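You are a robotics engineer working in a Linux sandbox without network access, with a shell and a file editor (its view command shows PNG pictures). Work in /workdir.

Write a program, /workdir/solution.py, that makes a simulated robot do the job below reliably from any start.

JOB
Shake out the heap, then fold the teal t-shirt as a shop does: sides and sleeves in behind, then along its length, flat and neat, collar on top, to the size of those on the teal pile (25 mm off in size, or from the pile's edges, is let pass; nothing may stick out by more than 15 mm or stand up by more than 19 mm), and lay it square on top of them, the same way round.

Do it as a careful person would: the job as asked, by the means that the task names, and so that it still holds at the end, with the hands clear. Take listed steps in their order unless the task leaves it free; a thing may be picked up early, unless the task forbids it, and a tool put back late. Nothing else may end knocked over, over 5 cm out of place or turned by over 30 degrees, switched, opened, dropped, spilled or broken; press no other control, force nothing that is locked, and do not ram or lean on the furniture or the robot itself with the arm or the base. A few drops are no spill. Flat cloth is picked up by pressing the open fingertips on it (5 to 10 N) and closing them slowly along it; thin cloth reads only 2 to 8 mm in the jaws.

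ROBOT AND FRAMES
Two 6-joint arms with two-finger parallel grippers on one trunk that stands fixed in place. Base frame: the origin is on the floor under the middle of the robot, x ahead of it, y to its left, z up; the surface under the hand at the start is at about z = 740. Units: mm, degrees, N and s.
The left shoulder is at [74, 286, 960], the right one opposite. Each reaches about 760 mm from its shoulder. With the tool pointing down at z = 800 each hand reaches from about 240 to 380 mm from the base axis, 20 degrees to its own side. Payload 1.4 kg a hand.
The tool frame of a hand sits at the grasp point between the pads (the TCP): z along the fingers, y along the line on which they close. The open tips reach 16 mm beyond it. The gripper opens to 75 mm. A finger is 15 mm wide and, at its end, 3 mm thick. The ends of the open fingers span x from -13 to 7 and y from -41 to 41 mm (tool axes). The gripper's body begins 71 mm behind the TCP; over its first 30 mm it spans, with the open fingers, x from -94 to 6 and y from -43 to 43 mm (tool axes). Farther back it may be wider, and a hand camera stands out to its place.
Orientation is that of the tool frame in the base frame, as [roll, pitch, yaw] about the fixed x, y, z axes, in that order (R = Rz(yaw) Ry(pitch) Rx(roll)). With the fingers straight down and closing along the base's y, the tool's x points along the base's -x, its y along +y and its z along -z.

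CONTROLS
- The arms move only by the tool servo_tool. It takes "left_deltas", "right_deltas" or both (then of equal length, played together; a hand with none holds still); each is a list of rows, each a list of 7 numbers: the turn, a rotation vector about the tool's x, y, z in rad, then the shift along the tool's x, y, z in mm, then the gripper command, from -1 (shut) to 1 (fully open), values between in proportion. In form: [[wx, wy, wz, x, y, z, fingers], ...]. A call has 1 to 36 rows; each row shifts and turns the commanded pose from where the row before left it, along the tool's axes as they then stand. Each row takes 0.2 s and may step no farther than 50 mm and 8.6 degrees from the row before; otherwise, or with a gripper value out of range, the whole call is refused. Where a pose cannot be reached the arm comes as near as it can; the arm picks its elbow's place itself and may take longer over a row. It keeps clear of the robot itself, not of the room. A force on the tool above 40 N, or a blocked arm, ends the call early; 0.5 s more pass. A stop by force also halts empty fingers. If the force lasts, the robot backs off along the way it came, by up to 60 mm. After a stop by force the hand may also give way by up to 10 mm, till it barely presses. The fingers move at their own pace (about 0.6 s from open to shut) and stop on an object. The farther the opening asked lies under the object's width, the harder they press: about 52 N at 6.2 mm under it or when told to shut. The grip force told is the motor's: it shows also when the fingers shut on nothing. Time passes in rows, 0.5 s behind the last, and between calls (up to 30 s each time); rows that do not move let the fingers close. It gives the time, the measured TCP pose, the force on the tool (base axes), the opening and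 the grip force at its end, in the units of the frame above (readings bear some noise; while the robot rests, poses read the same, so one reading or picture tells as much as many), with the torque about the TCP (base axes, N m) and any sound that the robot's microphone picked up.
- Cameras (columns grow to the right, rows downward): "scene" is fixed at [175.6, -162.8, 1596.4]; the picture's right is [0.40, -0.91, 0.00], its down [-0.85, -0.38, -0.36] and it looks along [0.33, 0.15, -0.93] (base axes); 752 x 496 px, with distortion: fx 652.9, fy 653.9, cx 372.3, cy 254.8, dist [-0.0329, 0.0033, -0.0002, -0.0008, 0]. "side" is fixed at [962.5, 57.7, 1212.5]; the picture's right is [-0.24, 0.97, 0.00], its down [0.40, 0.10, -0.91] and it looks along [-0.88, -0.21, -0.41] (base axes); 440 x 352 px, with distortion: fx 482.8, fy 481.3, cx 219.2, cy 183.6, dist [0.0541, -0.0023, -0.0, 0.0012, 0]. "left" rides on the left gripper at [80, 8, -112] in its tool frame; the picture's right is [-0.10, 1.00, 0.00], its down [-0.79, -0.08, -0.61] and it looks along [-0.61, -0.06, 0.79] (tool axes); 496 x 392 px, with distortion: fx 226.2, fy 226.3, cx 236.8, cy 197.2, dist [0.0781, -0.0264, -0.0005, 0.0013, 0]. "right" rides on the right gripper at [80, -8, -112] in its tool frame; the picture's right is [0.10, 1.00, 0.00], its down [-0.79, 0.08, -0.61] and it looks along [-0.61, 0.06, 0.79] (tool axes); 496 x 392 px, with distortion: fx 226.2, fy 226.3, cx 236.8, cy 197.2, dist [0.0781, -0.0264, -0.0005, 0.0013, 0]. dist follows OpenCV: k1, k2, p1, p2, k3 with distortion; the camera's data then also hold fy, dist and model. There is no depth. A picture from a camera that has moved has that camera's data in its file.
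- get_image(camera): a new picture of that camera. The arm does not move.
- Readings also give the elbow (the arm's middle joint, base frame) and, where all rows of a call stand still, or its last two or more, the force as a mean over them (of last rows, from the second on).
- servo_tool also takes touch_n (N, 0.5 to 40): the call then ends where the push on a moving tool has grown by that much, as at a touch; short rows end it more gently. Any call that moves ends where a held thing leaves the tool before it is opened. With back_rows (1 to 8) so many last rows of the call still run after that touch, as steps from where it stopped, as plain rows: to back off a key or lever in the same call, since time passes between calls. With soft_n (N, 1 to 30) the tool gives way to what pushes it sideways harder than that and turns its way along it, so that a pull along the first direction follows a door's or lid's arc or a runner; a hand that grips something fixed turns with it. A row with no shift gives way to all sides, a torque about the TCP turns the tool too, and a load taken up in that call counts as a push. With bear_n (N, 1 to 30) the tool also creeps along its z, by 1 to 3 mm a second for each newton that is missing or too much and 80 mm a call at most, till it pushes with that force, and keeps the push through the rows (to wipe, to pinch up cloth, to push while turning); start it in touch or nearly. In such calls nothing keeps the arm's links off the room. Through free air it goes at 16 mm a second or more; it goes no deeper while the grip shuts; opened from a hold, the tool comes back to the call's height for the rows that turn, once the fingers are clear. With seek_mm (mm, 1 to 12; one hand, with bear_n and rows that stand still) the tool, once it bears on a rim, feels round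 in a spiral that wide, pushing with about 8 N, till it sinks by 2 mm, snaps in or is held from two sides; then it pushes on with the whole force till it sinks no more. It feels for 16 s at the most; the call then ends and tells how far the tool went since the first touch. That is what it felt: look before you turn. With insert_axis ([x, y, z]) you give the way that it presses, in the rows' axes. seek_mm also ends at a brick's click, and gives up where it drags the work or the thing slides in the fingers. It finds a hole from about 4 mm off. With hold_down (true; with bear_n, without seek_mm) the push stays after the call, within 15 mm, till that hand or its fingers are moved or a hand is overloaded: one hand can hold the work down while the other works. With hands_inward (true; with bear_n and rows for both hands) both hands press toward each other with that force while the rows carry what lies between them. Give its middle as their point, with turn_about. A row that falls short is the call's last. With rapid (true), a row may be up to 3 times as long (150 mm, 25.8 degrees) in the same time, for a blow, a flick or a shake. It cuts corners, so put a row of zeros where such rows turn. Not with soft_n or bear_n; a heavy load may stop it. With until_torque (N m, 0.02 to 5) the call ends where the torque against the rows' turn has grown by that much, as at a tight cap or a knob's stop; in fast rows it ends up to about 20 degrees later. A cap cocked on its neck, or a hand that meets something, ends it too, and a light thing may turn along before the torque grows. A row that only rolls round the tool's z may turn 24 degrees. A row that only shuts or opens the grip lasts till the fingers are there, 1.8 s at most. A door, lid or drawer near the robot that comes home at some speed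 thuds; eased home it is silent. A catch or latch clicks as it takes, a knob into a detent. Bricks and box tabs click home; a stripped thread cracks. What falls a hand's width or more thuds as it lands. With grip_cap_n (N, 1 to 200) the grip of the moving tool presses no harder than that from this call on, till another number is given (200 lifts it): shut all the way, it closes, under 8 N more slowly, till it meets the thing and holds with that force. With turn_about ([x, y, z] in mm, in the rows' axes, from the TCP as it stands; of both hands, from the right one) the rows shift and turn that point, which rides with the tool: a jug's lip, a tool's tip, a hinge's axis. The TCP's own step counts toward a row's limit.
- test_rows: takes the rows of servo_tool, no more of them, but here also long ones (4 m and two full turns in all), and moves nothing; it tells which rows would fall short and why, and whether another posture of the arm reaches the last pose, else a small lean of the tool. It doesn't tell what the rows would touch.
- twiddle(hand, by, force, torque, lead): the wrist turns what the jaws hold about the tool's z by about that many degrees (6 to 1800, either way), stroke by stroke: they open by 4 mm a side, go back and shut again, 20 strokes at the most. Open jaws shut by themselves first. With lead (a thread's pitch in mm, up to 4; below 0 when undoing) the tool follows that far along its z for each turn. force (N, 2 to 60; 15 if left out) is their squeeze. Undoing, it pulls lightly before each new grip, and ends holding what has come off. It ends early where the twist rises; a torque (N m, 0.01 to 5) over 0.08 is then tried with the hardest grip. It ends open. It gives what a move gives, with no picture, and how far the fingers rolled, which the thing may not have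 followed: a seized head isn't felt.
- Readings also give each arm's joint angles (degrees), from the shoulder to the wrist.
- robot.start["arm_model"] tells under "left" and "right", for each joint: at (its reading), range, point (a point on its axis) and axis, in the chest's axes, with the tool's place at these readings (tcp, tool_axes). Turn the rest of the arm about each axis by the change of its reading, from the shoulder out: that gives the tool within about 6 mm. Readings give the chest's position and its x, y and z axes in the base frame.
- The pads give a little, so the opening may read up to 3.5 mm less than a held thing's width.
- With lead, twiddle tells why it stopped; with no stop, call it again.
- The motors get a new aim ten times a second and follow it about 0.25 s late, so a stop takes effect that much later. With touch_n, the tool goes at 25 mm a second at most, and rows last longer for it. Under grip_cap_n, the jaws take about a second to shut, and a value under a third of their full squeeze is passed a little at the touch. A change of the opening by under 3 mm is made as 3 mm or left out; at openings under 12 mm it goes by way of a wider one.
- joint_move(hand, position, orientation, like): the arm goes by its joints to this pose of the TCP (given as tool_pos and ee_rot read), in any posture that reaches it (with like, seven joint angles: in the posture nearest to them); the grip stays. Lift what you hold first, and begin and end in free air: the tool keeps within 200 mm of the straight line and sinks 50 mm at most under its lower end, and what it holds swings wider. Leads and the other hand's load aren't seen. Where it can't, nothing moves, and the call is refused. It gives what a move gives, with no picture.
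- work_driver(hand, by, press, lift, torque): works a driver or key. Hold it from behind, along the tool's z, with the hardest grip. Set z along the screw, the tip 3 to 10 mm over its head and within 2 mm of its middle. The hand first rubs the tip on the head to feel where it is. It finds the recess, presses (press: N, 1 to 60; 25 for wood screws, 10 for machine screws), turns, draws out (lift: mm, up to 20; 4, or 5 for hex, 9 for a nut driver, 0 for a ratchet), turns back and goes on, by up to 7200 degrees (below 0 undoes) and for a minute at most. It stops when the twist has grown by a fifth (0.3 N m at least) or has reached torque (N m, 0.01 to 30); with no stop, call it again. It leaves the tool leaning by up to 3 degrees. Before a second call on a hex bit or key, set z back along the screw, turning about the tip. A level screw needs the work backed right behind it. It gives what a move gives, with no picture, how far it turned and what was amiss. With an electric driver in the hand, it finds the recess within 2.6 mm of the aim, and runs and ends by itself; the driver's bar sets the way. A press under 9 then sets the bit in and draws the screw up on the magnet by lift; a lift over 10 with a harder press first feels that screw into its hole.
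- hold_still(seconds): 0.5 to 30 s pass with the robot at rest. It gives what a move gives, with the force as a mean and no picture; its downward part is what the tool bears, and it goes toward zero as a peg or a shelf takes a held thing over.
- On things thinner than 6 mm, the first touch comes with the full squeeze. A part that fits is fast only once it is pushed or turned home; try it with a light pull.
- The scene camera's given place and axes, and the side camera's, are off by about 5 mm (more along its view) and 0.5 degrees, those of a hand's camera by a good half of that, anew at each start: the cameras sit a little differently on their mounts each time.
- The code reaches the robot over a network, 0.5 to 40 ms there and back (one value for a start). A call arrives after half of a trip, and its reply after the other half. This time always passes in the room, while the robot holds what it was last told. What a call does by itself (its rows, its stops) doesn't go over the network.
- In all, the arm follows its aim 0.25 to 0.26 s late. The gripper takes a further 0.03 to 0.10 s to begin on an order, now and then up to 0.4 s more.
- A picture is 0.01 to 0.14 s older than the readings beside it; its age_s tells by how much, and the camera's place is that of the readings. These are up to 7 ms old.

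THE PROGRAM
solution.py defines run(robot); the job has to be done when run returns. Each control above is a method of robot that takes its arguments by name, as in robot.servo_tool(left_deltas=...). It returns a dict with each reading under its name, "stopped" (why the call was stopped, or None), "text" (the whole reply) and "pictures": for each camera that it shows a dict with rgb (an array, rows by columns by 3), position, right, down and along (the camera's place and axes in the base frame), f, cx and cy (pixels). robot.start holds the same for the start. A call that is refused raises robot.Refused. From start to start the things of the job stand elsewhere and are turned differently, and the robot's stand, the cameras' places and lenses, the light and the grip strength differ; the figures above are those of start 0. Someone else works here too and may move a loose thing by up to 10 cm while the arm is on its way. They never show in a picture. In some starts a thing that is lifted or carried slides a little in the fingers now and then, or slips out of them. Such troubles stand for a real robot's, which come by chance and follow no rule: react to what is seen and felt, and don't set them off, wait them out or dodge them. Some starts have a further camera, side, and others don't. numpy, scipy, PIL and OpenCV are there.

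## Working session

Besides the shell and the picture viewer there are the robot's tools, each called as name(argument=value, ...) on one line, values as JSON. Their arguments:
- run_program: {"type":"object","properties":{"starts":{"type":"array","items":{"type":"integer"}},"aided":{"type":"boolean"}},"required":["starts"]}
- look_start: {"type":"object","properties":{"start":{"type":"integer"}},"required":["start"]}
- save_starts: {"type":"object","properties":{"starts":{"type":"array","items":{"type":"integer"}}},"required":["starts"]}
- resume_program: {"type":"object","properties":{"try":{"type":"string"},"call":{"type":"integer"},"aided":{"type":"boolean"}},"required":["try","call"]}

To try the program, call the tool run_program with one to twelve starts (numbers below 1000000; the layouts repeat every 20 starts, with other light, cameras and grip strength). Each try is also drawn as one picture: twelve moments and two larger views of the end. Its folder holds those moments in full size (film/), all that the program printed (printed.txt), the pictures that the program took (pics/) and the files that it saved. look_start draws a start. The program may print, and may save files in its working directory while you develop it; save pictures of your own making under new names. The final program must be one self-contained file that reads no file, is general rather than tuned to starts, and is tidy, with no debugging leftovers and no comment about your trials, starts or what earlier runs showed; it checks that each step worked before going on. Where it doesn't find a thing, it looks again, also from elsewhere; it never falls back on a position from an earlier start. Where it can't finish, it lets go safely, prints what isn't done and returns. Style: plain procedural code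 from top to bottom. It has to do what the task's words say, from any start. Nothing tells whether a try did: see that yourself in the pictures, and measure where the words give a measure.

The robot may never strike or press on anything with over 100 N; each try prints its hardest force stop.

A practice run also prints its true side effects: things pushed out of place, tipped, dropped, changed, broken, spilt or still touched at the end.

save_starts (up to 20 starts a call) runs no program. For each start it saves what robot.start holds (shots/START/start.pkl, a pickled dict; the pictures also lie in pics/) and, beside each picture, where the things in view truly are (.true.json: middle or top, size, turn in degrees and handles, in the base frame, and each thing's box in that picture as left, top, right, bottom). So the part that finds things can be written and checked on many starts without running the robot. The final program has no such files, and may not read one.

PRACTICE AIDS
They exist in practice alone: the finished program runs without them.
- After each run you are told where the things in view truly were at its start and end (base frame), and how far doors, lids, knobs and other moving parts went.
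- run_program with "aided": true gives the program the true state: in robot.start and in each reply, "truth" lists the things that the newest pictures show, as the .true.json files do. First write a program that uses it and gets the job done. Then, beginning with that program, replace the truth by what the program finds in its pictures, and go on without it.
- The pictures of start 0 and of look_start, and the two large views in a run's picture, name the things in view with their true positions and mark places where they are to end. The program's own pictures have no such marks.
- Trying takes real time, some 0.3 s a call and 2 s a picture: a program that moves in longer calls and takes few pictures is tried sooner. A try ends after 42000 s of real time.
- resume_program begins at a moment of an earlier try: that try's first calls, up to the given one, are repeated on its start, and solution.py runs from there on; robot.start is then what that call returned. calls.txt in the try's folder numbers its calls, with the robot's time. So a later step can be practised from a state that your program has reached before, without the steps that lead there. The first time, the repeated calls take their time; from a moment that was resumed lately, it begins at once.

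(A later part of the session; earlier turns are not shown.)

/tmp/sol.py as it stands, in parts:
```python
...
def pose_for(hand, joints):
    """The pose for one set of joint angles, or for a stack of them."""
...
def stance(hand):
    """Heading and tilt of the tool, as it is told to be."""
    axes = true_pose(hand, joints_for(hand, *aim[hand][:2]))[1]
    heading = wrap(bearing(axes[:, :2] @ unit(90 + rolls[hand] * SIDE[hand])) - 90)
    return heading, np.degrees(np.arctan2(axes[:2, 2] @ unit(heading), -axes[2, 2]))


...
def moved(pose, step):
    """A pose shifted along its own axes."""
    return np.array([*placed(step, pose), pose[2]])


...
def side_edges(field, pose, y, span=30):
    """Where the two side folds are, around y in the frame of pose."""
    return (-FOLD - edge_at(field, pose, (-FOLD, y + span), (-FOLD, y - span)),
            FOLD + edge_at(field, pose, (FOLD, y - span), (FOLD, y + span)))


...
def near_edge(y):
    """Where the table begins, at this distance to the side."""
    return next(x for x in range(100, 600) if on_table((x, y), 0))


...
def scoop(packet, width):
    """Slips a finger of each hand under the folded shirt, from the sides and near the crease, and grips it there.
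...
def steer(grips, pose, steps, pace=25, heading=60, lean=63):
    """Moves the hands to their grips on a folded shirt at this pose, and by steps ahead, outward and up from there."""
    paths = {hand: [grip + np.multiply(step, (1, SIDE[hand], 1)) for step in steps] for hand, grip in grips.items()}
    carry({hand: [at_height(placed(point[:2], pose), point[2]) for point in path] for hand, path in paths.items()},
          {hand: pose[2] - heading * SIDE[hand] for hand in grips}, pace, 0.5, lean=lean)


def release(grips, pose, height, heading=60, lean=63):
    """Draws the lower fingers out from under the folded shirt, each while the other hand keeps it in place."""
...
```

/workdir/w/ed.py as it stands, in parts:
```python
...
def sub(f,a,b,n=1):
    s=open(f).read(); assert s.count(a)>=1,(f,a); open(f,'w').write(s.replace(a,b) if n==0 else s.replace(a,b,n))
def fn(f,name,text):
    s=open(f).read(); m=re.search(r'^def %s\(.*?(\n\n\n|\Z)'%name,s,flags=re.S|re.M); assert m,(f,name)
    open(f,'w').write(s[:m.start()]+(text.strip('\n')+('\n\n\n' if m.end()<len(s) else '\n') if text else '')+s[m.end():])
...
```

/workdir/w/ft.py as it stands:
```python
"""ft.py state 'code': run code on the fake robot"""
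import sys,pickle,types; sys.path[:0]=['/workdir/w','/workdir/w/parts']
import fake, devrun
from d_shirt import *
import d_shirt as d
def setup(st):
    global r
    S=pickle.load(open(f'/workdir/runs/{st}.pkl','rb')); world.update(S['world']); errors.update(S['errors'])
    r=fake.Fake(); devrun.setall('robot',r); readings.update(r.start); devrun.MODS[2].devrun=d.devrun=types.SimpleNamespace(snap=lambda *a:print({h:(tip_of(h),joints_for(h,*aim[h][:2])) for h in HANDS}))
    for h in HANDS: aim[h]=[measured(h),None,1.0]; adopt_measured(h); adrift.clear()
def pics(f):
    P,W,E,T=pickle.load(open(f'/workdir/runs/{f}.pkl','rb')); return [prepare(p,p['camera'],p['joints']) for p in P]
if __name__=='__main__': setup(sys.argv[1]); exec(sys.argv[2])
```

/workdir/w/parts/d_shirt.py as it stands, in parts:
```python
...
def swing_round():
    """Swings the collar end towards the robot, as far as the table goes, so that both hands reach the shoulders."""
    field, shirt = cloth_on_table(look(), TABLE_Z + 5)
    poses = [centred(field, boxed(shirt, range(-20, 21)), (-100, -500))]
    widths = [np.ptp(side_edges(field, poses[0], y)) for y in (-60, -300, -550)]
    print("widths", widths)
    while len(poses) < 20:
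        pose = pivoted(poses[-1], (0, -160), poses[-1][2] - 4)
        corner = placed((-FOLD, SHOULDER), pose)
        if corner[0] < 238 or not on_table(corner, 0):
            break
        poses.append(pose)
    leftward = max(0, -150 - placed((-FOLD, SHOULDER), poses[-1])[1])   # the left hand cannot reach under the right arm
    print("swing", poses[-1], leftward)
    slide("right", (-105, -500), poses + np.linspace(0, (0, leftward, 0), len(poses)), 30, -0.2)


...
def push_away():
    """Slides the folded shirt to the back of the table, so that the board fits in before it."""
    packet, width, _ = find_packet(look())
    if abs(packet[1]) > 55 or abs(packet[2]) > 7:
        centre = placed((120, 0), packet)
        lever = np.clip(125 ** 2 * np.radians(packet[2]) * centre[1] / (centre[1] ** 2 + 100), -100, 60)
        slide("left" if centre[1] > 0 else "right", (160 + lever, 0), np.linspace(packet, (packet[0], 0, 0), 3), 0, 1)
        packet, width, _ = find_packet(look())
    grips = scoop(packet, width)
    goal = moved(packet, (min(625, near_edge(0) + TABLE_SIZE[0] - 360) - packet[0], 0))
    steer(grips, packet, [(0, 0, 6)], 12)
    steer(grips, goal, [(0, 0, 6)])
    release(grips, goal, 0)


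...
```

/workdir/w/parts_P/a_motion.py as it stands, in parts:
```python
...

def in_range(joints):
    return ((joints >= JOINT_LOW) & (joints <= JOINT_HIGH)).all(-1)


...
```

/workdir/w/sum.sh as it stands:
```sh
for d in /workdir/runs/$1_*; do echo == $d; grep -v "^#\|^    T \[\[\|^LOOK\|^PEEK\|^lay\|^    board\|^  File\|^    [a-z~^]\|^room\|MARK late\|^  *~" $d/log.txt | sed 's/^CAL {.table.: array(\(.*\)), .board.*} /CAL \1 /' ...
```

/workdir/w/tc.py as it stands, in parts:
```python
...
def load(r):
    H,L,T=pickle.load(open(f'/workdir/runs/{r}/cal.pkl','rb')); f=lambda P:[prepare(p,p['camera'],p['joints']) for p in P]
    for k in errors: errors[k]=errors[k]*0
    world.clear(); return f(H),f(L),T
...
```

```bash
cd /workdir; cat > /tmp/t9.py <<'E'
import io,contextlib,copy
d.devrun.keep=lambda *a:0; d.devrun.snap=lambda *a:0
for f in ('083_start165/look_283','080_start156/look_276','083_start177/look_157','081_start160/look_036'):
  try: W,E=pickle.load(open(f'runs/{f}.pkl','rb'))[1:3]
  except Exception as e: print(e); continue
  world.update(W); errors.update(E)
  for yaw in (-6,0,6):
    o=[]
    for bx in (355,365,375,385,395):
        world['board']=np.array([bx,10,yaw]); holding.clear()
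        for h in HANDS: r.p[h]=list(pose_for(h,REST[h]))+[1.]; aim[h]=list(pose_for(h,REST[h]))+[1.]
        packet=np.array([bx+215,10,0.]); end = moved(world["board"], PILE_OFFSET - (PILE_SIZE[0] / 2 + 9, 0)) + (0, 0, 1)
        try:
          with contextlib.redirect_stdout(io.StringIO()):
            k=0; grips=scoop(packet,284)
            for h in HANDS: grips[h]+=(4,0,19)
            steer(grips, packet, [(0, 0, 40), (-10, 2, 85)], 20); k=1
            steer(grips, end, [(330, 2, 85), (170, 2, 112)]); k=2
            steer(grips, end, [(45, 2, 112)], 25, 70, 30); k=3
            steer(grips, end, [(12, 2, 90), (0, 2, 62)], 20, 70, 30); k=4; st=[np.round(stance(h)).tolist() for h in HANDS]
            release(grips, end, 52, 70, 30); o.append(st)
        except Trouble as t: o.append(k)
    print(f,yaw,o)
E
python3 w/ft.py 077_start130/st/116 "$(cat /tmp/t9.py)" 2>&1 | sed 's/array//g;s/\.0//g' | cut -c1-220
```

```text
083_start165/look_283 -6 [[[-110, 36], [110, 42]], [[-100, 33], [105, 33]], [[-90, 33], [95, 33]], [[-80, 27], [85, 33]], [[-75, 27], [75, 30]]]
083_start165/look_283 0 [[[-129, 39], [101, 39]], [[-114, 36], [96, 33]], [[-104, 33], [86, 33]], [[-94, 30], [76, 30]], [[-84, 30], [71, 30]]]
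083_start165/look_283 6 [[[-148, 51], [92, 33]], [[-133, 39], [82, 33]], [[-118, 36], [77, 30]], [[-103, 39], [77, 33]], [[-98, 30], [77, 33]]]
080_start156/look_276 -6 [[[-100, 42], [145, 51]], [[-95, 33], [125, 39]], [[-85, 30], [110, 39]], [[-75, 27], [100, 36]], [[-75, 30], [95, 33]]]
080_start156/look_276 0 [[[-114, 42], [121, 39]], [[-104, 39], [106, 42]], [[-99, 33], [101, 33]], [[-89, 30], [91, 33]], [[-74, 24], [81, 30]]]
080_start156/look_276 6 [[[-128, 42], [107, 36]], [[-118, 39], [97, 33]], [[-108, 33], [87, 30]], [[-98, 33], [77, 27]], [[-88, 30], [77, 30]]]
083_start177/look_157 -6 [[[-100, 33], [125, 39]], [[-90, 33], [115, 36]], [[-80, 30], [105, 33]], [[-75, 30], [95, 33]], [[-75, 30], [85, 33]]]
083_start177/look_157 0 [[[-109, 42], [111, 39]], [[-104, 33], [101, 39]], [[-94, 33], [96, 33]], [[-84, 30], [81, 24]], [[-74, 27], [71, 24]]]
083_start177/look_157 6 [[[-123, 42], [102, 33]], [[-113, 39], [92, 33]], [[-103, 36], [82, 30]], [[-93, 33], [77, 30]], [[-83, 27], [77, 33]]]
[Errno 2] No such file or directory: 'runs/081_start160/look_036.pkl'
```

```bash
cd /workdir/w; python3 - <<'E'
from ed import *
sub(D,"min(625, near_edge(0) + TABLE_SIZE[0] - 360)","min(636, near_edge(0) + TABLE_SIZE[0] - 345)")
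fn(A,'in_range','')
sub(D,'''    widths = [np.ptp(side_edges(field, poses[0], y)) for y in (-60, -300, -550)]
    print("widths", widths)
''','''    print("widths", [np.ptp(side_edges(field, poses[0], y)) for y in (-60, -300, -550)])
''')
E
grep -n "moving$" -B5 parts/a_motion.py; cd ..; python3 w/mk.py 075_start86 84 'pass'
```

```text
113-def true_joints(hand, position, axes):
114-    """The joint readings at which the tool truly has this pose."""
115-    return joints_for(hand, position - arm_shift(hand, errors[hand]), axes) - errors[hand][:6]
116-
117-
118:# ---------------------------------------------------------------- moving
```

run_program(starts=[180,199], aided=true)

```text
start 180: the program ran to its end; ended at 308 s after 249 calls; force stops 0; side effects: shirt board was pushed out of place; picture: runs/084_start180/film.png
truly, at the start (base frame, mm): teal t-shirt middle [497.0, -159.0, 784.0], its own corners (two of the hem, then the upper outer ends) [[482.0, -252.0, 744.0], [482.0, -144.0, 742.0], [599.0, -268.0, 752.0], [422.0, -211.0, 741.0]], the middle of its top edge [556.0, -61.0, 745.0], 12% lying open; folded teal t-shirt middle [355.0, -511.0, 777.0], turned -103.0 degrees; folded teal t-shirt middle [360.0, -518.0, 758.0], turned -105.0 degrees; shirt board middle [362.0, -517.0, 744.0], turned -104.0 degrees
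truly, at the end (base frame, mm): teal t-shirt middle [795.0, 3.0, 752.0], its own corners (two of the hem, then the upper outer ends) [[883.0, 56.0, 748.0], [862.0, -55.0, 745.0], [900.0, 47.0, 752.0], [836.0, -1.0, 753.0]], the middle of its top edge [927.0, -16.0, 755.0], 29% lying open; smoked cupboard door middle [98.0, 506.0, 1228.0], turned to 0.0 degrees (shut 0.0, open 110.0)
truly, parts that move: smoked cupboard door turns from 0 (shut) to 110 (open) degrees: 0 at the start, 0 to 0 on the way, 0 at the end

start 199: the program ran to its end; ended at 378 s after 295 calls; force stops 0; side effects: shirt board was pushed out of place; shop shirt is still touched; picture: runs/084_start199/film.png
truly, at the start (base frame, mm): teal t-shirt middle [534.0, 63.0, 784.0], its own corners (two of the hem, then the upper outer ends) [[506.0, 153.0, 744.0], [555.0, 57.0, 742.0], [394.0, 115.0, 752.0], [578.0, 143.0, 741.0]], the middle of its top edge [527.0, -51.0, 745.0], 12% lying open
truly, at the end (base frame, mm): teal t-shirt middle [407.0, -31.0, 764.0], its own corners (two of the hem, then the upper outer ends) [[446.0, 35.0, 764.0], [379.0, 124.0, 742.0], [337.0, 52.0, 741.0], [419.0, -3.0, 792.0]], the middle of its top edge [444.0, 38.0, 742.0], 22% lying open; folded teal t-shirt middle [543.0, -587.0, 777.0], turned -84.0 degrees; shirt board middle [551.0, -590.0, 744.0], turned -86.0 degrees; folded teal t-shirt middle [550.0, -592.0, 758.0], turned -87.0 degrees
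truly, parts that move: smoked cupboard door turns from 0 (shut) to 110 (open) degrees: 0 at the start, 0 to 0 on the way, 0 at the end
```

```bash
cd /workdir; sh w/sum.sh 084 300
```

```text
== /workdir/runs/084_start180
CALSHARE 1.0221752903907075
CAL [ 552.1, -422.3,  -14.7] [-1.5 -1.4  0.3]
[445. 235.   0.]
MARK cal 24 17:02:31
board [ 360.5 -518.4  -13.7] goal [ 288.8 -655.3    0. ]
MARK make_room 36 17:03:10
MARK take_heap 49 17:04:12
diagonal 778.1476760379246
sleeve [912.7 137.2 -42.4] 0.8316831683168316
neck [899.3 140.5 -41.3] 0.8260869565217391 [-2.7 -2.7]
   !! left hand out of reach, approached as far as the arm can: row 7 (row 7: the arm would meet the other arm; short by 8.0 mm and 1.0 degrees)
MARK take_shoulders 87 17:14:40
shoulders 414.3683789004893
corner [ 416.9 -185. ] [ 406.2 -107.5] -202.18418945024465
side 599.3901752591046
MARK take_one_side 119 17:23:48
inspect [691.1 251.7  -1.2] 1.0 [704.2 234.5  -2.7] 0.8888888888888888
print 0.0
fold [(146.0, -100), (140.0, -500)] slack [-10.3   0.2] [691.1 251.7  -1.5]
strip [677.7 254.4  -2.4] [677.7 254.4  -2.4]
MARK fold_second_side 135 17:26:19
widths [273.0, 277.5, 286.5]
swing [803.6 210.  -46.4] 0
MARK swing_round 150 17:27:48
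end [773.8 232.  -40.5] 0.7176470588235294
lane 120.25 {'left': -641.0, 'right': -646.0} [754.6 247.8 -38.3] [759.4 243.6 -37.9] 277.0
follow [693.8   7.1 -90. ] [700.4  -3.1 -91.7] 0.9594594594594594
stroke {'left': -109.14081469102928, 'right': 128.9106589784807} -320.0 [631.1  79.  -37.9] [700.4  -3.1 -91.9]
overlap -40 63.0 0.0
overlap 14.0 90.0 0.0
overlap 32.0 {'left': 0.0, 'right': 0.0}
overlap (119.0, -0.03551797040169181)
MARK fold_length 194 17:36:17
packet [440.    4.4  -0.8] 117.0 -0.02959830866807705 [[-144, -144, -144, -144, -145, -145, -146, -147, -147, -147, -144, -144, -143, -134], [144, 144, 144, 144, 148, 143, 147, 145, 144, 148, 143, 141, 139, 137]]
grips {'left': array([ 34.4, 115.2, 741.3]), 'right': array([  35.1, -114.5,  743. ])}
MARK push_away 236 17:42:21
stack: an edge of the shirt is not where it should be
011 036 043 057 078 104 126 142 157 176 180 184 191 201 243 
== /workdir/runs/084_start199
CALSHARE 0.9787685774946921
CAL [ 662.9, -172.7,   12.2] [ 0.  -1.2  0.2]
[445. 290.   0.]
MARK cal 24 17:02:32
board [ 540.  -371.2   19.2] goal [ 510.7 -603.7    0. ]
board [ 552.6 -577.7    7.3] goal [ 510.7 -603.7    0. ]
MARK make_room 48 17:03:36
MARK take_heap 60 17:05:14
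diagonal 772.5152403534045
sleeve [882.8 284.9 -43.9] 0.7623762376237624
neck [885.5 282.4 -44. ] 0.9782608695652174 [ 2.5 -2.4]
MARK take_shoulders 98 17:14:48
shoulders 406.6151455158615
corner [ 383.8 -109.6] [376.2 -48.8] -143.30757275793076
side 627.7316048861528
   !! left hand out of reach, approached as far as the arm can: row 1 (row 1: the arm is stretched; short by 0.0 mm and 4.0 degrees)
MARK take_one_side 132 17:23:29
inspect [655.1 291.   -1.7] 1.0 [662.2 276.5  -0.6] 0.8
print 0.0
fold [(175.0, -100), (169.0, -500)] slack [-13.1   1.1] [655.1 291.    0. ]
strip [670.6 293.4  -0.8] [670.6 293.4  -1.2]
MARK fold_second_side 149 17:26:17
widths [278.0, 282.0, 283.0]
swing [793.8 249.8 -44.1] 0
MARK swing_round 164 17:27:52
end [769.4 268.3 -40.4] 0.7469879518072289
lane 119.0 {'left': -648.5, 'right': -641.5} [757.2 278.1 -38.1] [752.1 281.9 -36.6] 273.0
follow [654.1  -3.7 -90. ] [658.3  22.5 -80.3] 0.5068493150684932
stroke {'left': -109.6807991955897, 'right': 128.79023364449765} -320.0 [596.1  72.  -36.6] [658.3  22.5 -85.4]
overlap -40 73.0 0.4828426439803037
overlap -1.0 96.0 -0.28784849929592443
overlap 5.0 {'left': 0.16199659671018454, 'right': -0.16199659671018454}
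overlap (99.0, -0.01397779758528467)
MARK fold_length 208 17:35:17
packet [378.9  -5.9   3.9] 100.0 0.019699812382739258 [[-138, -137, -138, -139, -140, -140, -141, -142, -142, -143, -143, -143, -141, -126], [138, 138, 138, 138, 138, 136, 136, 137, 138, 139, 139, 140, 141, 133]]
grips {'left': array([ 34.3, 109. , 742. ]), 'right': array([  37.3, -108.7,  741.5])}
MARK push_away 250 17:41:08
packet [620.7   3.5   3.8] 99.5 0.019274136715995368 [[-143, -144, -146, -147, -146, -144, -142, -140, -139, -140, -140, -138, -138, -126], [142, 144, 144, 144, 143, 143, 143, 144, 144, 144, 143, 142, 142, 132]]
board [ 549.9 -592.3    4.2] goal [404.7   0.5   0. ]
stack: the right hand cannot reach [ 516. -775.  741.]
MARK make_room 265 17:41:40
MARK take_heap 278 17:44:33
Traceback (most recent call last):
AssertionError: dev limit
011 036 048 055 068 090 114 139 156 171 190 194 198 205 215 257 272 290 
```

```bash
cd /workdir; ls w; wc -l w/parts/*.py; cp -r w/parts w/parts_Q; cat w/parts/a_motion.py
```

```text
__pycache__
body.pkl
build.py
cal0.png
cal1.py
cal13.png
cal19.png
cal3.png
cal4.png
cal7.png
cal9.pkl
cal_20.pkl
cal_21.pkl
cal_22.pkl
cal_24.pkl
cal_25.pkl
cal_27.pkl
cal_29.pkl
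cal_32.pkl
cal_33.pkl
cal_34.pkl
cal_38.pkl
cal_39.pkl
caps.py
chain.py
clash_in.pkl
dev.py
devlog.py
devrun.py
drv_full.py
drv_last.py
drv_probe.py
e1.py
ed.py
fake.py
fin.py
fs.py
ft.py
hc.py
head.txt
hm.py
jo10.pkl
jo9.pkl
kin.py
layouts.pkl
lg.py
lk.py
m_scene0.png
m_scene1.png
m_side.png
mk.py
mont.py
ms.sh
o.png
o1
o2
o2.png
o3.png
parts
parts_A
parts_B
parts_C
parts_D
parts_E
parts_F
parts_G
parts_H
parts_I
parts_J
parts_K
parts_L
parts_M
parts_N
parts_O
parts_P
parts_T
pinches.py
pk.py
probe.py
rad.npy
raw.py
rec_start40.pkl
rec_start46.pkl
sc.py
seg.sh
sight.pkl
sl.sh
sn.py
sp.py
sum.sh
surv.py
surv2.py
t.png
t1.py
t2.py
t3.py
t4.py
t5.py
t6.py
t7.py
t8.py
t9.py
t_bed.py
t_body.py
t_cal.py
t_fake.py
t_jo.py
t_jo2.py
t_jo3.py
t_jo4.py
t_jo5.py
t_jo6.py
t_jo7.py
t_jo8.py
t_lay.py
t_m.py
t_ov.py
t_pk.py
t_pr.py
t_r2.py
t_sl.py
tc.py
tc.sh
tr.py
u.py
v.png
v.py
v1.png
v1.py
v2.png
v2.py
v3.py
v4.py
v5.py
v6.py
vl.py
  192 w/parts/a_motion.py
  309 w/parts/b_see.py
  251 w/parts/c_hands.py
  650 w/parts/d_shirt.py
 1402 total
import re
from contextlib import suppress

import cv2
import numpy as np
from scipy import ndimage
from scipy.optimize import least_squares
from scipy.spatial.transform import Rotation

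TABLE_Z = 740.0
HANDS = ("left", "right")
SIDE = {"left": 1.0, "right": -1.0}
UP = np.array([0.0, 0.0, 1.0])

# Joint ranges that are used (turntable, shoulder, elbow, wrist pitch, wrist yaw, roll).
JOINT_LOW = np.array([-100, -80, 27, -84, -80, -115.0])
JOINT_HIGH = np.array([100, 112, 160, 85, 80, 115.0])
REST = {"left": (-8, -10, 85, 75, 0, 0), "right": (0, -10, 85, 75, 0, 0)}
SAG = 3.0   # how far a hand comes to rest below its command

robot = None
aim = {}        # hand -> [position, rotation, grip], as last commanded
readings = {}   # the newest readings
rolls = dict.fromkeys(HANDS, 0.0)   # how far each hand is rolled about its fingers, camera inward
holding = set()   # the hands that hold cloth
adrift = set()   # the hands whose commanded pose is only roughly known
# How things truly stand against their readings. For a hand: the six joints' offsets (degrees) and the
# arm's shift (mm); then, for every camera, its turn (degrees) and shift (mm) on its mount.
errors = {"left": np.zeros(15), "right": np.zeros(15), "scene": np.zeros(6)}


class Trouble(Exception):
    """A step did not work; the hands let go and the job is looked at anew."""


# ---------------------------------------------------------------- arm geometry

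def unit(degrees):
    return np.array([np.cos(np.radians(degrees)), np.sin(np.radians(degrees))])


def bearing(v):
    return np.degrees(np.arctan2(v[1], v[0]))


def wrap(degrees):
    return (degrees + 180) % 360 - 180


def at_height(xy, z):
    return np.array([xy[0], xy[1], z], float)


def shoulder(hand):
    return np.array([60.0, 300.0 * SIDE[hand], 960.0])


def reach(hand, spot):
    return np.linalg.norm(spot - shoulder(hand)[:2], axis=-1)


def tool_axes(heading, tilt, roll=0):
    """Fingers down, swung up by tilt towards heading; but for a roll, the jaws close level and across it."""
    h, t = np.broadcast_arrays(np.radians(heading), np.radians(tilt))
    z = np.stack([np.sin(t) * np.cos(h), np.sin(t) * np.sin(h), -np.cos(t)], -1)
    y = np.stack([-np.sin(h), np.cos(h), np.zeros(h.shape)], -1)
    return np.stack([np.cross(y, z), y, z], -1) @ Rotation.from_euler("z", roll, degrees=True).as_matrix()


def joints_for(hand, position, axes):
    """Joint angles for one pose, or for a stack of poses."""
    x, z = axes[..., 0], axes[..., 2]
    wrist = position - 166.2 * z - 44.4 * x - shoulder(hand)
    turn = np.arctan2(wrist[..., 1], wrist[..., 0])
    out = np.stack([np.cos(turn), np.sin(turn), np.zeros(turn.shape)], -1)
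    yaw = np.arcsin(np.clip((z * np.cross(UP, out)).sum(-1), -1, 1))
    pitch = (np.arctan2((z * out).sum(-1), z[..., 2]) + np.pi / 2) % (2 * np.pi) - np.pi / 2
    r = np.hypot(wrist[..., 0], wrist[..., 1]) - 20 - 74 * np.sin(pitch)
    h = wrist[..., 2] - 74 * np.cos(pitch)
    bend = np.arccos(np.clip((r * r + h * h - 264 ** 2 - 252.3 ** 2) / (2 * 264 * 252.3), -1, 1))
    lift = np.arctan2(r, h) - np.arctan2(252.3 * np.sin(bend), 264 + 252.3 * np.cos(bend))
    elbow = bend + np.radians(13.76)
    x0 = np.cos(pitch)[..., None] * out - np.sin(pitch)[..., None] * UP
    roll = np.arctan2((x * np.cross(z, x0)).sum(-1), (x * x0).sum(-1))
    return np.degrees(np.stack([turn, lift, elbow, pitch - lift - elbow, yaw, roll], -1))


def pose_for(hand, joints):
    """The pose for one set of joint angles, or for a stack of them."""
    turn, lift, elbow, wrist_pitch, yaw, roll = np.split(np.radians(joints), 6, -1)
    out = np.cos(turn) * (1, 0, 0) + np.sin(turn) * (0, 1, 0)
    pitch = lift + elbow + wrist_pitch
    upper, fore, last, x0 = (np.sin(a) * out + np.cos(a) * UP
                             for a in (lift, lift + elbow - np.radians(13.76), pitch, pitch + np.pi / 2))
    wrist = shoulder(hand) + 20 * out + 264 * upper + 252.3 * fore + 74 * last
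    z = np.cos(yaw) * last + np.sin(yaw) * np.cross(UP, out)
    x = np.cos(roll) * x0 + np.sin(roll) * np.cross(z, x0)
    return wrist + 166.2 * z + 44.4 * x, np.stack([x, np.cross(z, x), z], -1)


def arm_shift(hand, error):
    """The arms are set up so that the joints' offsets do not move a hand that points down straight ahead."""
    ahead = np.array([0, 20, 108, 52, 0, 0.0])
    return error[6:9] + pose_for(hand, ahead)[0] - pose_for(hand, ahead + error[:6])[0]


def true_pose(hand, joints, error=None):
    error = errors[hand] if error is None else error
    position, axes = pose_for(hand, joints + error[:6])
    return position + arm_shift(hand, error), axes


def true_joints(hand, position, axes):
    """The joint readings at which the tool truly has this pose."""
    return joints_for(hand, position - arm_shift(hand, errors[hand]), axes) - errors[hand][:6]


# ---------------------------------------------------------------- moving

def measured(hand):
    return np.array(readings[hand + "_tool_pos"], float)


def adopt_measured(hand, most=np.inf):
    """Takes the measured pose for the commanded one, which has strayed by so many mm at most."""
    stray = measured(hand) - aim[hand][0]
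    aim[hand][0] = aim[hand][0] + stray * min(1, most / (np.linalg.norm(stray) + 1e-6))
    aim[hand][1] = Rotation.from_euler("xyz", readings[hand + "_ee_rot"], degrees=True).as_matrix()
    adrift.add(hand)


def play(poses, grip=None):
    """Runs the hands through their poses, one a row, and checks that they got there."""
    done = 0
    while done < len(next(iter(poses.values()))):
        deltas = {}
        for hand, path in poses.items():
            rows = []
            for position, axes in path[done:done + 36]:
                last_position, last_axes, last_grip = aim[hand]
                aim[hand] = [position, axes, last_grip if grip is None or hand in holding else grip]
                rows.append([*Rotation.from_matrix(last_axes.T @ axes).as_rotvec(),
                             *(last_axes.T @ (position - last_position)), aim[hand][2]])
            deltas[hand + "_deltas"] = np.array(rows, float).tolist()
        steps = np.vstack(list(deltas.values()))
        rapid = bool(np.linalg.norm(steps[:, 3:6], axis=1).max() > 49
                     or np.linalg.norm(steps[:, :3], axis=1).max() > np.radians(8.4))
        reply = robot.servo_tool(rapid=rapid, **deltas)
        readings.update(reply)
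        short = re.findall(r"(\w+) hand out of reach\D*(\d+).*?short by (\d+)", reply["text"])
        done += int(short[0][1]) if short else len(rows)   # a row that falls short is the call's last
        for hand, path in poses.items():
            aim[hand][:2] = path[done - 1]
        missed = max(np.linalg.norm(measured(hand) - aim[hand][0]) for hand in poses)
        for hand, _, distance in short:
            adopt_measured(hand, int(distance))
        if reply["stopped"] or missed > (40 if short else 100):
            for hand in poses:
                adopt_measured(hand)
            raise Trouble(reply["stopped"] or "an arm fell short of its aim")
        for hand in sorted(holding):
            if readings[hand + "_grip_width"] < 0.5:
                holding.discard(hand)
                raise Trouble(f"the {hand} hand has lost the cloth")


def sweep(routes, pace=100, grip=None, rest=0):
    """Moves the hands together through lists of joint angles, at most pace mm a row."""
    current = {hand: joints_for(hand, *aim[hand][:2]) for hand in routes}
    poses = {hand: [] for hand in routes}
    for leg in zip(*routes.values()):
        goal = dict(zip(routes, np.array(leg, float)))
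        count = 1
        for hand in routes:
            samples = [pose_for(hand, q) for q in np.linspace(current[hand], goal[hand], 7)]
            for (p0, r0), (p1, r1) in zip(samples, samples[1:]):
                turn = np.degrees(Rotation.from_matrix(r0.T @ r1).magnitude())
                count = max(count, int(np.ceil(6 * max(np.linalg.norm(p1 - p0) / pace, turn / 20))))
        for hand in routes:
            poses[hand] += [pose_for(hand, q) for q in np.linspace(current[hand], goal[hand], count + 1)[1:]]
        current = goal
    play({hand: path + path[-1:] * rest for hand, path in poses.items()}, grip)


def go_to_rest(hands, via=None):
    """Takes empty hands to where they rest; there a commanded pose that has strayed is set anew."""
    sweep({hand: [via[hand], REST[hand]] if via else [REST[hand]] for hand in hands})
    for hand in sorted(adrift.intersection(hands)):
        position, axes = aim[hand][:2]
        readings.update(robot.joint_move(hand=hand, position=(position + SAG * UP).tolist(),
                                         orientation=Rotation.from_matrix(axes).as_euler("xyz", degrees=True).tolist()))
        adrift.discard(hand)
```

```bash
cd /workdir; cat w/parts/b_see.py
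```

```text
from a_motion import *
# ---------------------------------------------------------------- outlines on the table

TABLE_SIZE = (800.0, 1400.0)
BOARD_SIZE = (392.0, 322.0)
PILE_SIZE = (372.0, 286.0)
PILE_OFFSET = np.array([-7.0, 4.0])   # where the pile's top shirt lies on the board
PILE_Z = TABLE_Z + 47
# Landmarks: their size, the layer of a picture that shows their edge, its height and its least step.
TABLE = {"table": (TABLE_SIZE, "light", TABLE_Z, 0.12)}
BOARD = {"board": (BOARD_SIZE, "wood", TABLE_Z + 5, 0.35)}

# The map of the table top: cell size, and the place of every cell.
CELL = 2.5
MAP_ORIGIN = np.array([50.0, -1000.0])
MAP_XY = MAP_ORIGIN + CELL * np.moveaxis(np.mgrid[:440, :640], 0, -1)


def rectangle(length, width):
    return np.array([(-1, -1), (1, -1), (1, 1), (-1, 1), (-1, -1)]) * (length / 2, width / 2)


def turned(points, degrees):
    c, s = unit(degrees)
    return np.asarray(points, float) @ np.array([[c, s], [-s, c]])


def placed(points, pose):
    """From a thing's own frame to the base frame; pose is x, y and turn."""
    return turned(points, pose[2]) + pose[:2]


def local(points, pose):
    return turned(np.asarray(points, float) - pose[:2], -pose[2])


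def inside(points, pose, size, margin=0):
    return (np.abs(local(points, pose)) < np.array(size) / 2 - margin).all(-1)


def beads(corners, spacing):
    """Points along a counter-clockwise line of corners, and their outward normals."""
    points, normals = [], []
    for a, b in zip(corners[:-1], corners[1:]):
        length = np.linalg.norm(b - a)
        count = max(1, round(length / spacing))
        points += [a + (b - a) * (k + 0.5) / count for k in range(count)]
        normals += [turned((b - a) / length, -90)] * count
    return np.array(points), np.array(normals)


def on_map(field, points):
    cells = (np.asarray(points, float) - MAP_ORIGIN) / CELL
    return ndimage.map_coordinates(np.asarray(field, np.float32), np.moveaxis(cells, -1, 0).reshape(2, -1),
                                   order=1).reshape(cells.shape[:-1])


def slopes_of(field, band):
    """The field's gradient on a map of half the size, smoothed over band mm; nan counts as no slope."""
    slopes = np.gradient(cv2.GaussianBlur(np.asarray(field, np.float32), (5, 5), 1)[::2, ::2])
    return np.array([cv2.GaussianBlur(np.nan_to_num(slope), (0, 0), band / CELL / 2) for slope in slopes])


def best_poses(slopes, points, normals, turns):
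    """For each turn, the place where a field falls off most across the outline; best first."""
    shape = (384, 480)
    spectra = np.fft.rfft2(slopes, shape)
    found = []
    for turn in turns:
        cells = np.round(turned(points, turn) / (2 * CELL)).astype(int) % shape
        kernel = np.zeros((2, *shape), np.float32)
        np.add.at(kernel, (slice(None), *cells.T), -turned(normals, turn).T)
        score = np.fft.irfft2((spectra * np.fft.rfft2(kernel).conj()).sum(0), shape)
        score = score[:slopes.shape[1], :slopes.shape[2]]
        cell = np.unravel_index(score.argmax(), score.shape)
        found.append((score[cell], np.array([*(MAP_ORIGIN + 2 * CELL * np.array(cell)), turn])))
    return [pose for _, pose in sorted(found, key=lambda item: -item[0])]


def edge_offsets(value_at, points, normals, reach, least, most=np.inf):
    """How far along each normal the value falls most steeply, down to most under its peak; nan where it does not."""
    steps = np.arange(-reach - 4, reach + 4.01, 1.0)
    values = value_at(points[:, None] + normals[:, None] * steps[:, None])
    values = np.maximum(values, np.fmax.reduce(values, axis=1, keepdims=True) - most)
    falls = ndimage.gaussian_filter1d(values[:, :-8] - values[:, 8:], 1.5, axis=1)
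    best = np.nan_to_num(falls).argmax(1)
    sure = (falls[np.arange(len(best)), best] > least) & (best > 0) & (best < falls.shape[1] - 1)
    return np.where(sure, steps[best + 4], np.nan)


def settle(field, points, normals, pose, reaches=(25, 12, 8)):
    """Draws an outline onto the field's edge; gives the pose and what is left at each point."""
    def offsets(reach):
        return edge_offsets(lambda p: on_map(field, p), placed(points, pose), turned(normals, pose[2]), reach, 0.3)

    pose = np.array(pose, float)
    for reach in reaches:
        off = offsets(reach)
        sure = np.isfinite(off)
        if sure.sum() < 5:
            break
        across = turned(normals[sure], pose[2])
        goal = placed(points[sure], pose) + across * off[sure, None]
        pose = pose + least_squares(
            lambda step: np.r_[((placed(points[sure], pose + step) - goal) * across).sum(1), 0.05 * step],
            np.zeros(3), loss="cauchy", f_scale=reach / 3).x
    return pose, offsets(30)


# ---------------------------------------------------------------- seeing

# Two postures of both arms; their four pictures cover the part of the table that is in reach.
VIEWS = ({"left": (2, 25, 79, 71, -43, -100), "right": (52, -2, 91, 74, -28, -106)},
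         {"left": (-55, 3, 69, 79, 37, 110), "right": (-16, 24, 60, 82, -24, -110)})
# Lower views, like the stances of the work, that serve to calibrate the arms: left x, y, heading, tilt.
NEAR_VIEWS = ((300, 300, 0, 0), (600, 300, 0, 30), (300, 200, 60, 0), (350, 330, -70, 0))
# What the shut gripper hides of its own camera's picture, in focal lengths from the centre.
GRIPPER_SHADOW = np.array([(-0.08, -0.22), (0.08, -0.22), (0.38, 0.22), (0.44, 0.41), (0.86, 0.45),
                           (0.86, 1.5), (-0.86, 1.5), (-0.86, 0.45), (-0.44, 0.41), (-0.38, 0.22)])
BEAM = (160.0, 440.0, 900.0)   # how far the robot's own beam reaches ahead, sideways and up

# How large each part of a camera's error is likely to be.
HAND_SPREAD = np.array([0.5, 0.5, 0.5, 3.5, 1.5, 3.5, 2.5, 2.5, 2.5, 0.3, 0.3, 0.3, 2, 2, 2.5])
SPREAD = {"left": HAND_SPREAD, "right": HAND_SPREAD, "scene": np.array([0.35, 0.35, 0.35, 3.5, 3.5, 3.5])}

world = {}   # the poses of the table, the board and the pile, as last seen


def prepare(picture, camera, joints=None):
    """Adds to a picture its brightness, tealness and woodness, and how far each pixel is from its rims."""
    rgb = picture["rgb"].astype(np.float32)
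    clear = np.ones(rgb.shape[:2], np.uint8)
    if camera in HANDS:
        shadow = GRIPPER_SHADOW * picture["f"] + (picture["cx"], picture["cy"])
        cv2.fillPoly(clear, [shadow.round().astype(np.int32)], 0)
    bright, spread = rgb.mean(2), np.ptp(rgb, axis=2)
    plain = (clear > 0) & (spread < 0.35 * bright)
    white = np.median(rgb[plain & (bright >= np.percentile(bright[plain], 60))], axis=0)
    red, green, blue = np.moveaxis(cv2.GaussianBlur(rgb / white, (0, 0), 0.6), -1, 0)
    light = np.log((red + green + blue) / 3 + 0.05)
    teal = np.clip((np.minimum(green, 1.15 * blue) - red) / (green + red + 0.08) / 0.27, 0, 1)
    return {**picture, "camera": camera, "joints": joints,
            "colour": np.dstack([red, green, blue]),
            "light": light, "teal": teal,
            "cloth": np.where((teal < 0.4) & (light < -1.1), np.float32("nan"), teal),
            "wood": np.clip((red - blue) / (red + blue + 0.15) / 0.27, 0, 1),
            "clear": cv2.distanceTransform(np.pad(clear, 1), cv2.DIST_L2, 3)[1:-1, 1:-1]}


def eye(picture, error=None):
    """True place and axes of the camera that took a picture."""
    camera = picture["camera"]
    error = errors[camera] if error is None else error
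    place, axes = np.array(picture["position"]), np.array([picture["right"], picture["down"], picture["along"]]).T
    if camera in HANDS:
        read_tool, read_axes = pose_for(camera, picture["joints"])
        true_tool, true_axes = true_pose(camera, picture["joints"], error)
        turn = true_axes @ read_axes.T
        place, axes = true_tool + turn @ (place - read_tool), turn @ axes
    return place + axes @ error[-3:], axes @ cv2.Rodrigues(np.radians(error[-6:-3]))[0]


def in_picture(picture, layer, points, z, error=None):
    """A layer of the picture at points of a level plane; nan where these are not in view."""
    place, axes = eye(picture, error)
    rays = (points - place[:2]) @ axes[:2] + (z - place[2]) * axes[2]
    x, y = np.moveaxis(np.clip(rays[..., :2] / np.maximum(rays[..., 2:], 1), -1.4, 1.4), -1, 0)
    k1, k2, p1, p2, k3 = picture["dist"]
    r2 = x * x + y * y
    scale = 1 + k1 * r2 + k2 * r2 ** 2 + k3 * r2 ** 3
    u = (picture["f"] * (x * scale + 2 * p1 * x * y + p2 * (r2 + 2 * x * x)) + picture["cx"]).astype(np.float32)
    v = (picture["fy"] * (y * scale + p1 * (r2 + 2 * y * y) + 2 * p2 * x * y) + picture["cy"]).astype(np.float32)
    passing = place[:2] + (points - place[:2]) * (place[2] - BEAM[2]) / (place[2] - z)
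    hidden = (np.minimum(passing, points)[..., 0] < BEAM[0]) & (np.abs(passing[..., 1]) < BEAM[1])
    values = cv2.remap(picture[layer], u, v, cv2.INTER_LINEAR)
    values[hidden | (r2 > 1.95) | (cv2.remap(picture["clear"], u, v, cv2.INTER_LINEAR) < 2)] = np.nan
    return values


def chart(pictures, layer, z, past_pile=False):
    """Maps a layer at height z, each cell mostly from the picture that sees it best; nan where none does."""
    total, weights = 0, 0
    for picture in pictures:
        place, _ = eye(picture)
        slant = np.linalg.norm(MAP_XY - place[:2], axis=-1) / (place[2] - z)
        margin = np.nan_to_num(in_picture(picture, "clear", MAP_XY, z))
        values = in_picture(picture, layer, MAP_XY, z)
        weight = np.minimum(margin / 15, 1) ** 2 / (0.4 + slant ** 2) ** 4
        if past_pile:
            for height in (z, PILE_Z):
                passing = place[:2] + (MAP_XY - place[:2]) * (place[2] - height) / (place[2] - z)
                weight *= ~inside(passing, world["board"], BOARD_SIZE, -5)
        weight = (weight[..., None] if values.ndim == 3 else weight) * np.isfinite(values)
        total, weights = total + weight * np.nan_to_num(values), weights + weight
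    return (total / np.where(weights > 1e-8, weights, np.nan)).astype(np.float32)


def sightings(picture, landmarks, reach):
    """Rays to where a picture shows the landmarks' edges, with the points of the edges that they belong to."""
    place, axes = eye(picture)
    for name, (size, layer, z, least) in landmarks.items():
        points, normals = beads(rectangle(*size), 12)
        where, across = placed(points, world[name]), turned(normals, world[name][2])
        most = 0.3 if name == "table" and reach > 15 else np.inf   # beyond the table there are stronger edges
        off = edge_offsets(lambda p: in_picture(picture, layer, p, z), where, across, reach, least, most)
        rays = np.c_[where + across * off[:, None], np.full(len(off), z)] - place
        pixel = np.maximum((rays ** 2).sum(1) / (place[2] - z) / 230, 1.2)
        shaded = (normals[:, 0] > 0.5) & (name == "table")   # the wall's shadow blurs the far edge
        sure = pixel < 9
        yield name, z, rays[sure] @ axes, points[sure], normals[sure], (pixel + 12 * shaded)[sure]


def align(pictures, landmarks, reaches, cameras=()):
    """Adjusts the landmarks' poses, and these cameras' errors, till all pictures agree on the landmarks' edges.

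    Gives the number of sightings that then agree."""
    unknowns = {**{camera: errors[camera] for camera in cameras}, **{name: world[name] for name in landmarks}}
    state = np.concatenate(list(unknowns.values()))
    cuts = np.cumsum([len(value) for value in unknowns.values()])[:-1]
    prior = np.diag(np.concatenate([SPREAD[camera] ** -2 for camera in cameras] + [np.zeros(3 * len(landmarks))]))

    def misfit(values):
        trial, terms = dict(zip(unknowns, np.split(values, cuts))), []
        for picture, edges in zip(pictures, seen):
            place, axes = eye(picture, trial.get(picture["camera"]))
            for name, z, rays, points, normals, pixel in edges:
                rays = rays @ axes.T
                hits = place[:2] + rays[:, :2] * (z - place[2]) / rays[:, 2:]
                terms.append(((local(hits, trial[name]) - points) * normals).sum(1) / pixel)
        return np.concatenate(terms)

    for reach in reaches:
        seen = [list(sightings(picture, landmarks, reach)) for picture in pictures]
        off = misfit(state)
        slopes = np.array([misfit(state + nudge) - off for nudge in 0.01 * np.eye(len(state))]).T / 0.01
        step = np.zeros(len(state))
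        for tolerance in np.geomspace(reach / 3, max(0.5, reach / 12), 12):
            weighted = slopes.T * 0.3 / tolerance ** 2 / (1 + ((off + slopes @ step) / tolerance) ** 2)
            step = -np.linalg.solve(weighted @ slopes + prior + 1e-3 * np.eye(len(state)),
                                    weighted @ off + prior @ state)
        state = state + step
        for name, value in zip(unknowns, np.split(state, cuts)):
            (errors if name in errors else world)[name] = value
    return np.sum(np.abs(misfit(state)) < 1)


def best_wrist(pictures, landmarks):
    """Tries all likely offsets of a wrist and gives those that show the landmarks' edges best."""
    trials = np.mgrid[-9:9.1:1, -4:4.1:1, -10:10.1:1.25].reshape(3, -1).T @ np.eye(3, len(HAND_SPREAD), 3)
    oddness = ((trials / HAND_SPREAD) ** 2).sum(1)
    trials, score = trials[oddness < 10], -oddness[oddness < 10] / 4
    for name, (size, layer, z, least) in landmarks.items():
        points, normals = beads(rectangle(*size), 25)
        where, across = placed(points, world[name]), turned(normals, world[name][2])
        line = where[:, None] + across[:, None] * np.array([-35, -12, 12])[:, None]
        for index, trial in enumerate(trials):
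            for picture in pictures:
                deep, inside, outside = in_picture(picture, layer, line, z, trial).T
                score[index] += np.nansum(np.clip((inside - outside) / least, 0, 2) * (deep > outside))
    return trials[score.argmax()]


def calibrate(high, low, nudge):
    """Finds the table, the board, and how the arms and cameras truly stand; gives the share of the edges that agree."""
    errors.update({camera: 0 * error for camera, error in errors.items()})
    slopes = sum(slopes_of(in_picture(picture, "light", MAP_XY, TABLE_Z), 20) for picture in high)
    world["table"] = best_poses(slopes, *beads(rectangle(*TABLE_SIZE), 20), range(-30, 31, 2))[0] + nudge
    align(high, TABLE, (80, 60, 40, 20), errors)
    slopes = sum(slopes_of(in_picture(picture, "teal", MAP_XY, PILE_Z), 15) for picture in high)
    world["board"] = best_poses(slopes, *beads(rectangle(*PILE_SIZE), 10), range(-44, 45, 2))[0]
    align(high, TABLE | BOARD, (35, 20), errors)
    for hand in HANDS:
        errors[hand] = best_wrist([picture for picture in high if picture["camera"] == hand], TABLE | BOARD)
    agreeing = align(high + low, TABLE | BOARD, (30, 25, 20, 12, 8, 6, 6), errors)
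    return agreeing / sum(len(edge[2]) for picture in high + low for edge in sightings(picture, TABLE | BOARD, 30))


def find_board(pictures):
    wood = np.where(inside(MAP_XY, world["table"], TABLE_SIZE, -40), chart(pictures, "wood", TABLE_Z + 5), np.nan)
    world["board"] = best_poses(slopes_of(wood, 5), *beads(rectangle(*BOARD_SIZE), 10), range(-44, 45, 2))[0]
    align(pictures, BOARD, (15, 8, 6))


def take_picture(camera):
    joints = joints_for(camera, *aim[camera][:2]) if camera in HANDS else None
    return prepare(robot.get_image(camera=camera)["pictures"][camera], camera, joints)


def look(hands=HANDS):
    """Pictures of the table from above, by the cameras of these empty hands."""
    pictures = []
    for view in VIEWS:
        sweep({hand: [view[hand]] for hand in hands}, grip=-1, rest=1)
        pictures += [take_picture(hand) for hand in hands]
    go_to_rest(hands)
    return pictures


def find_bearings():
    """Looks from above and from nearby, and calibrates by what is seen."""
    high, low = [take_picture("scene")] + look(), []
    for x, y, heading, tilt in NEAR_VIEWS:
        sweep({hand: [joints_for(hand, np.array([x, y * SIDE[hand], 940.0]), tool_axes(heading * SIDE[hand], tilt))]
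               for hand in HANDS}, rest=1)
        low += [take_picture(hand) for hand in HANDS]
    go_to_rest(HANDS)
    nudges = ((0, 0, 0), (35, 0, 0), (-35, 0, 0), (0, 35, 0), (0, -35, 0))
    if not any(calibrate(high, low, nudge) > 0.83 for nudge in nudges):
        raise Trouble("the table and the pile are not seen clearly")
```

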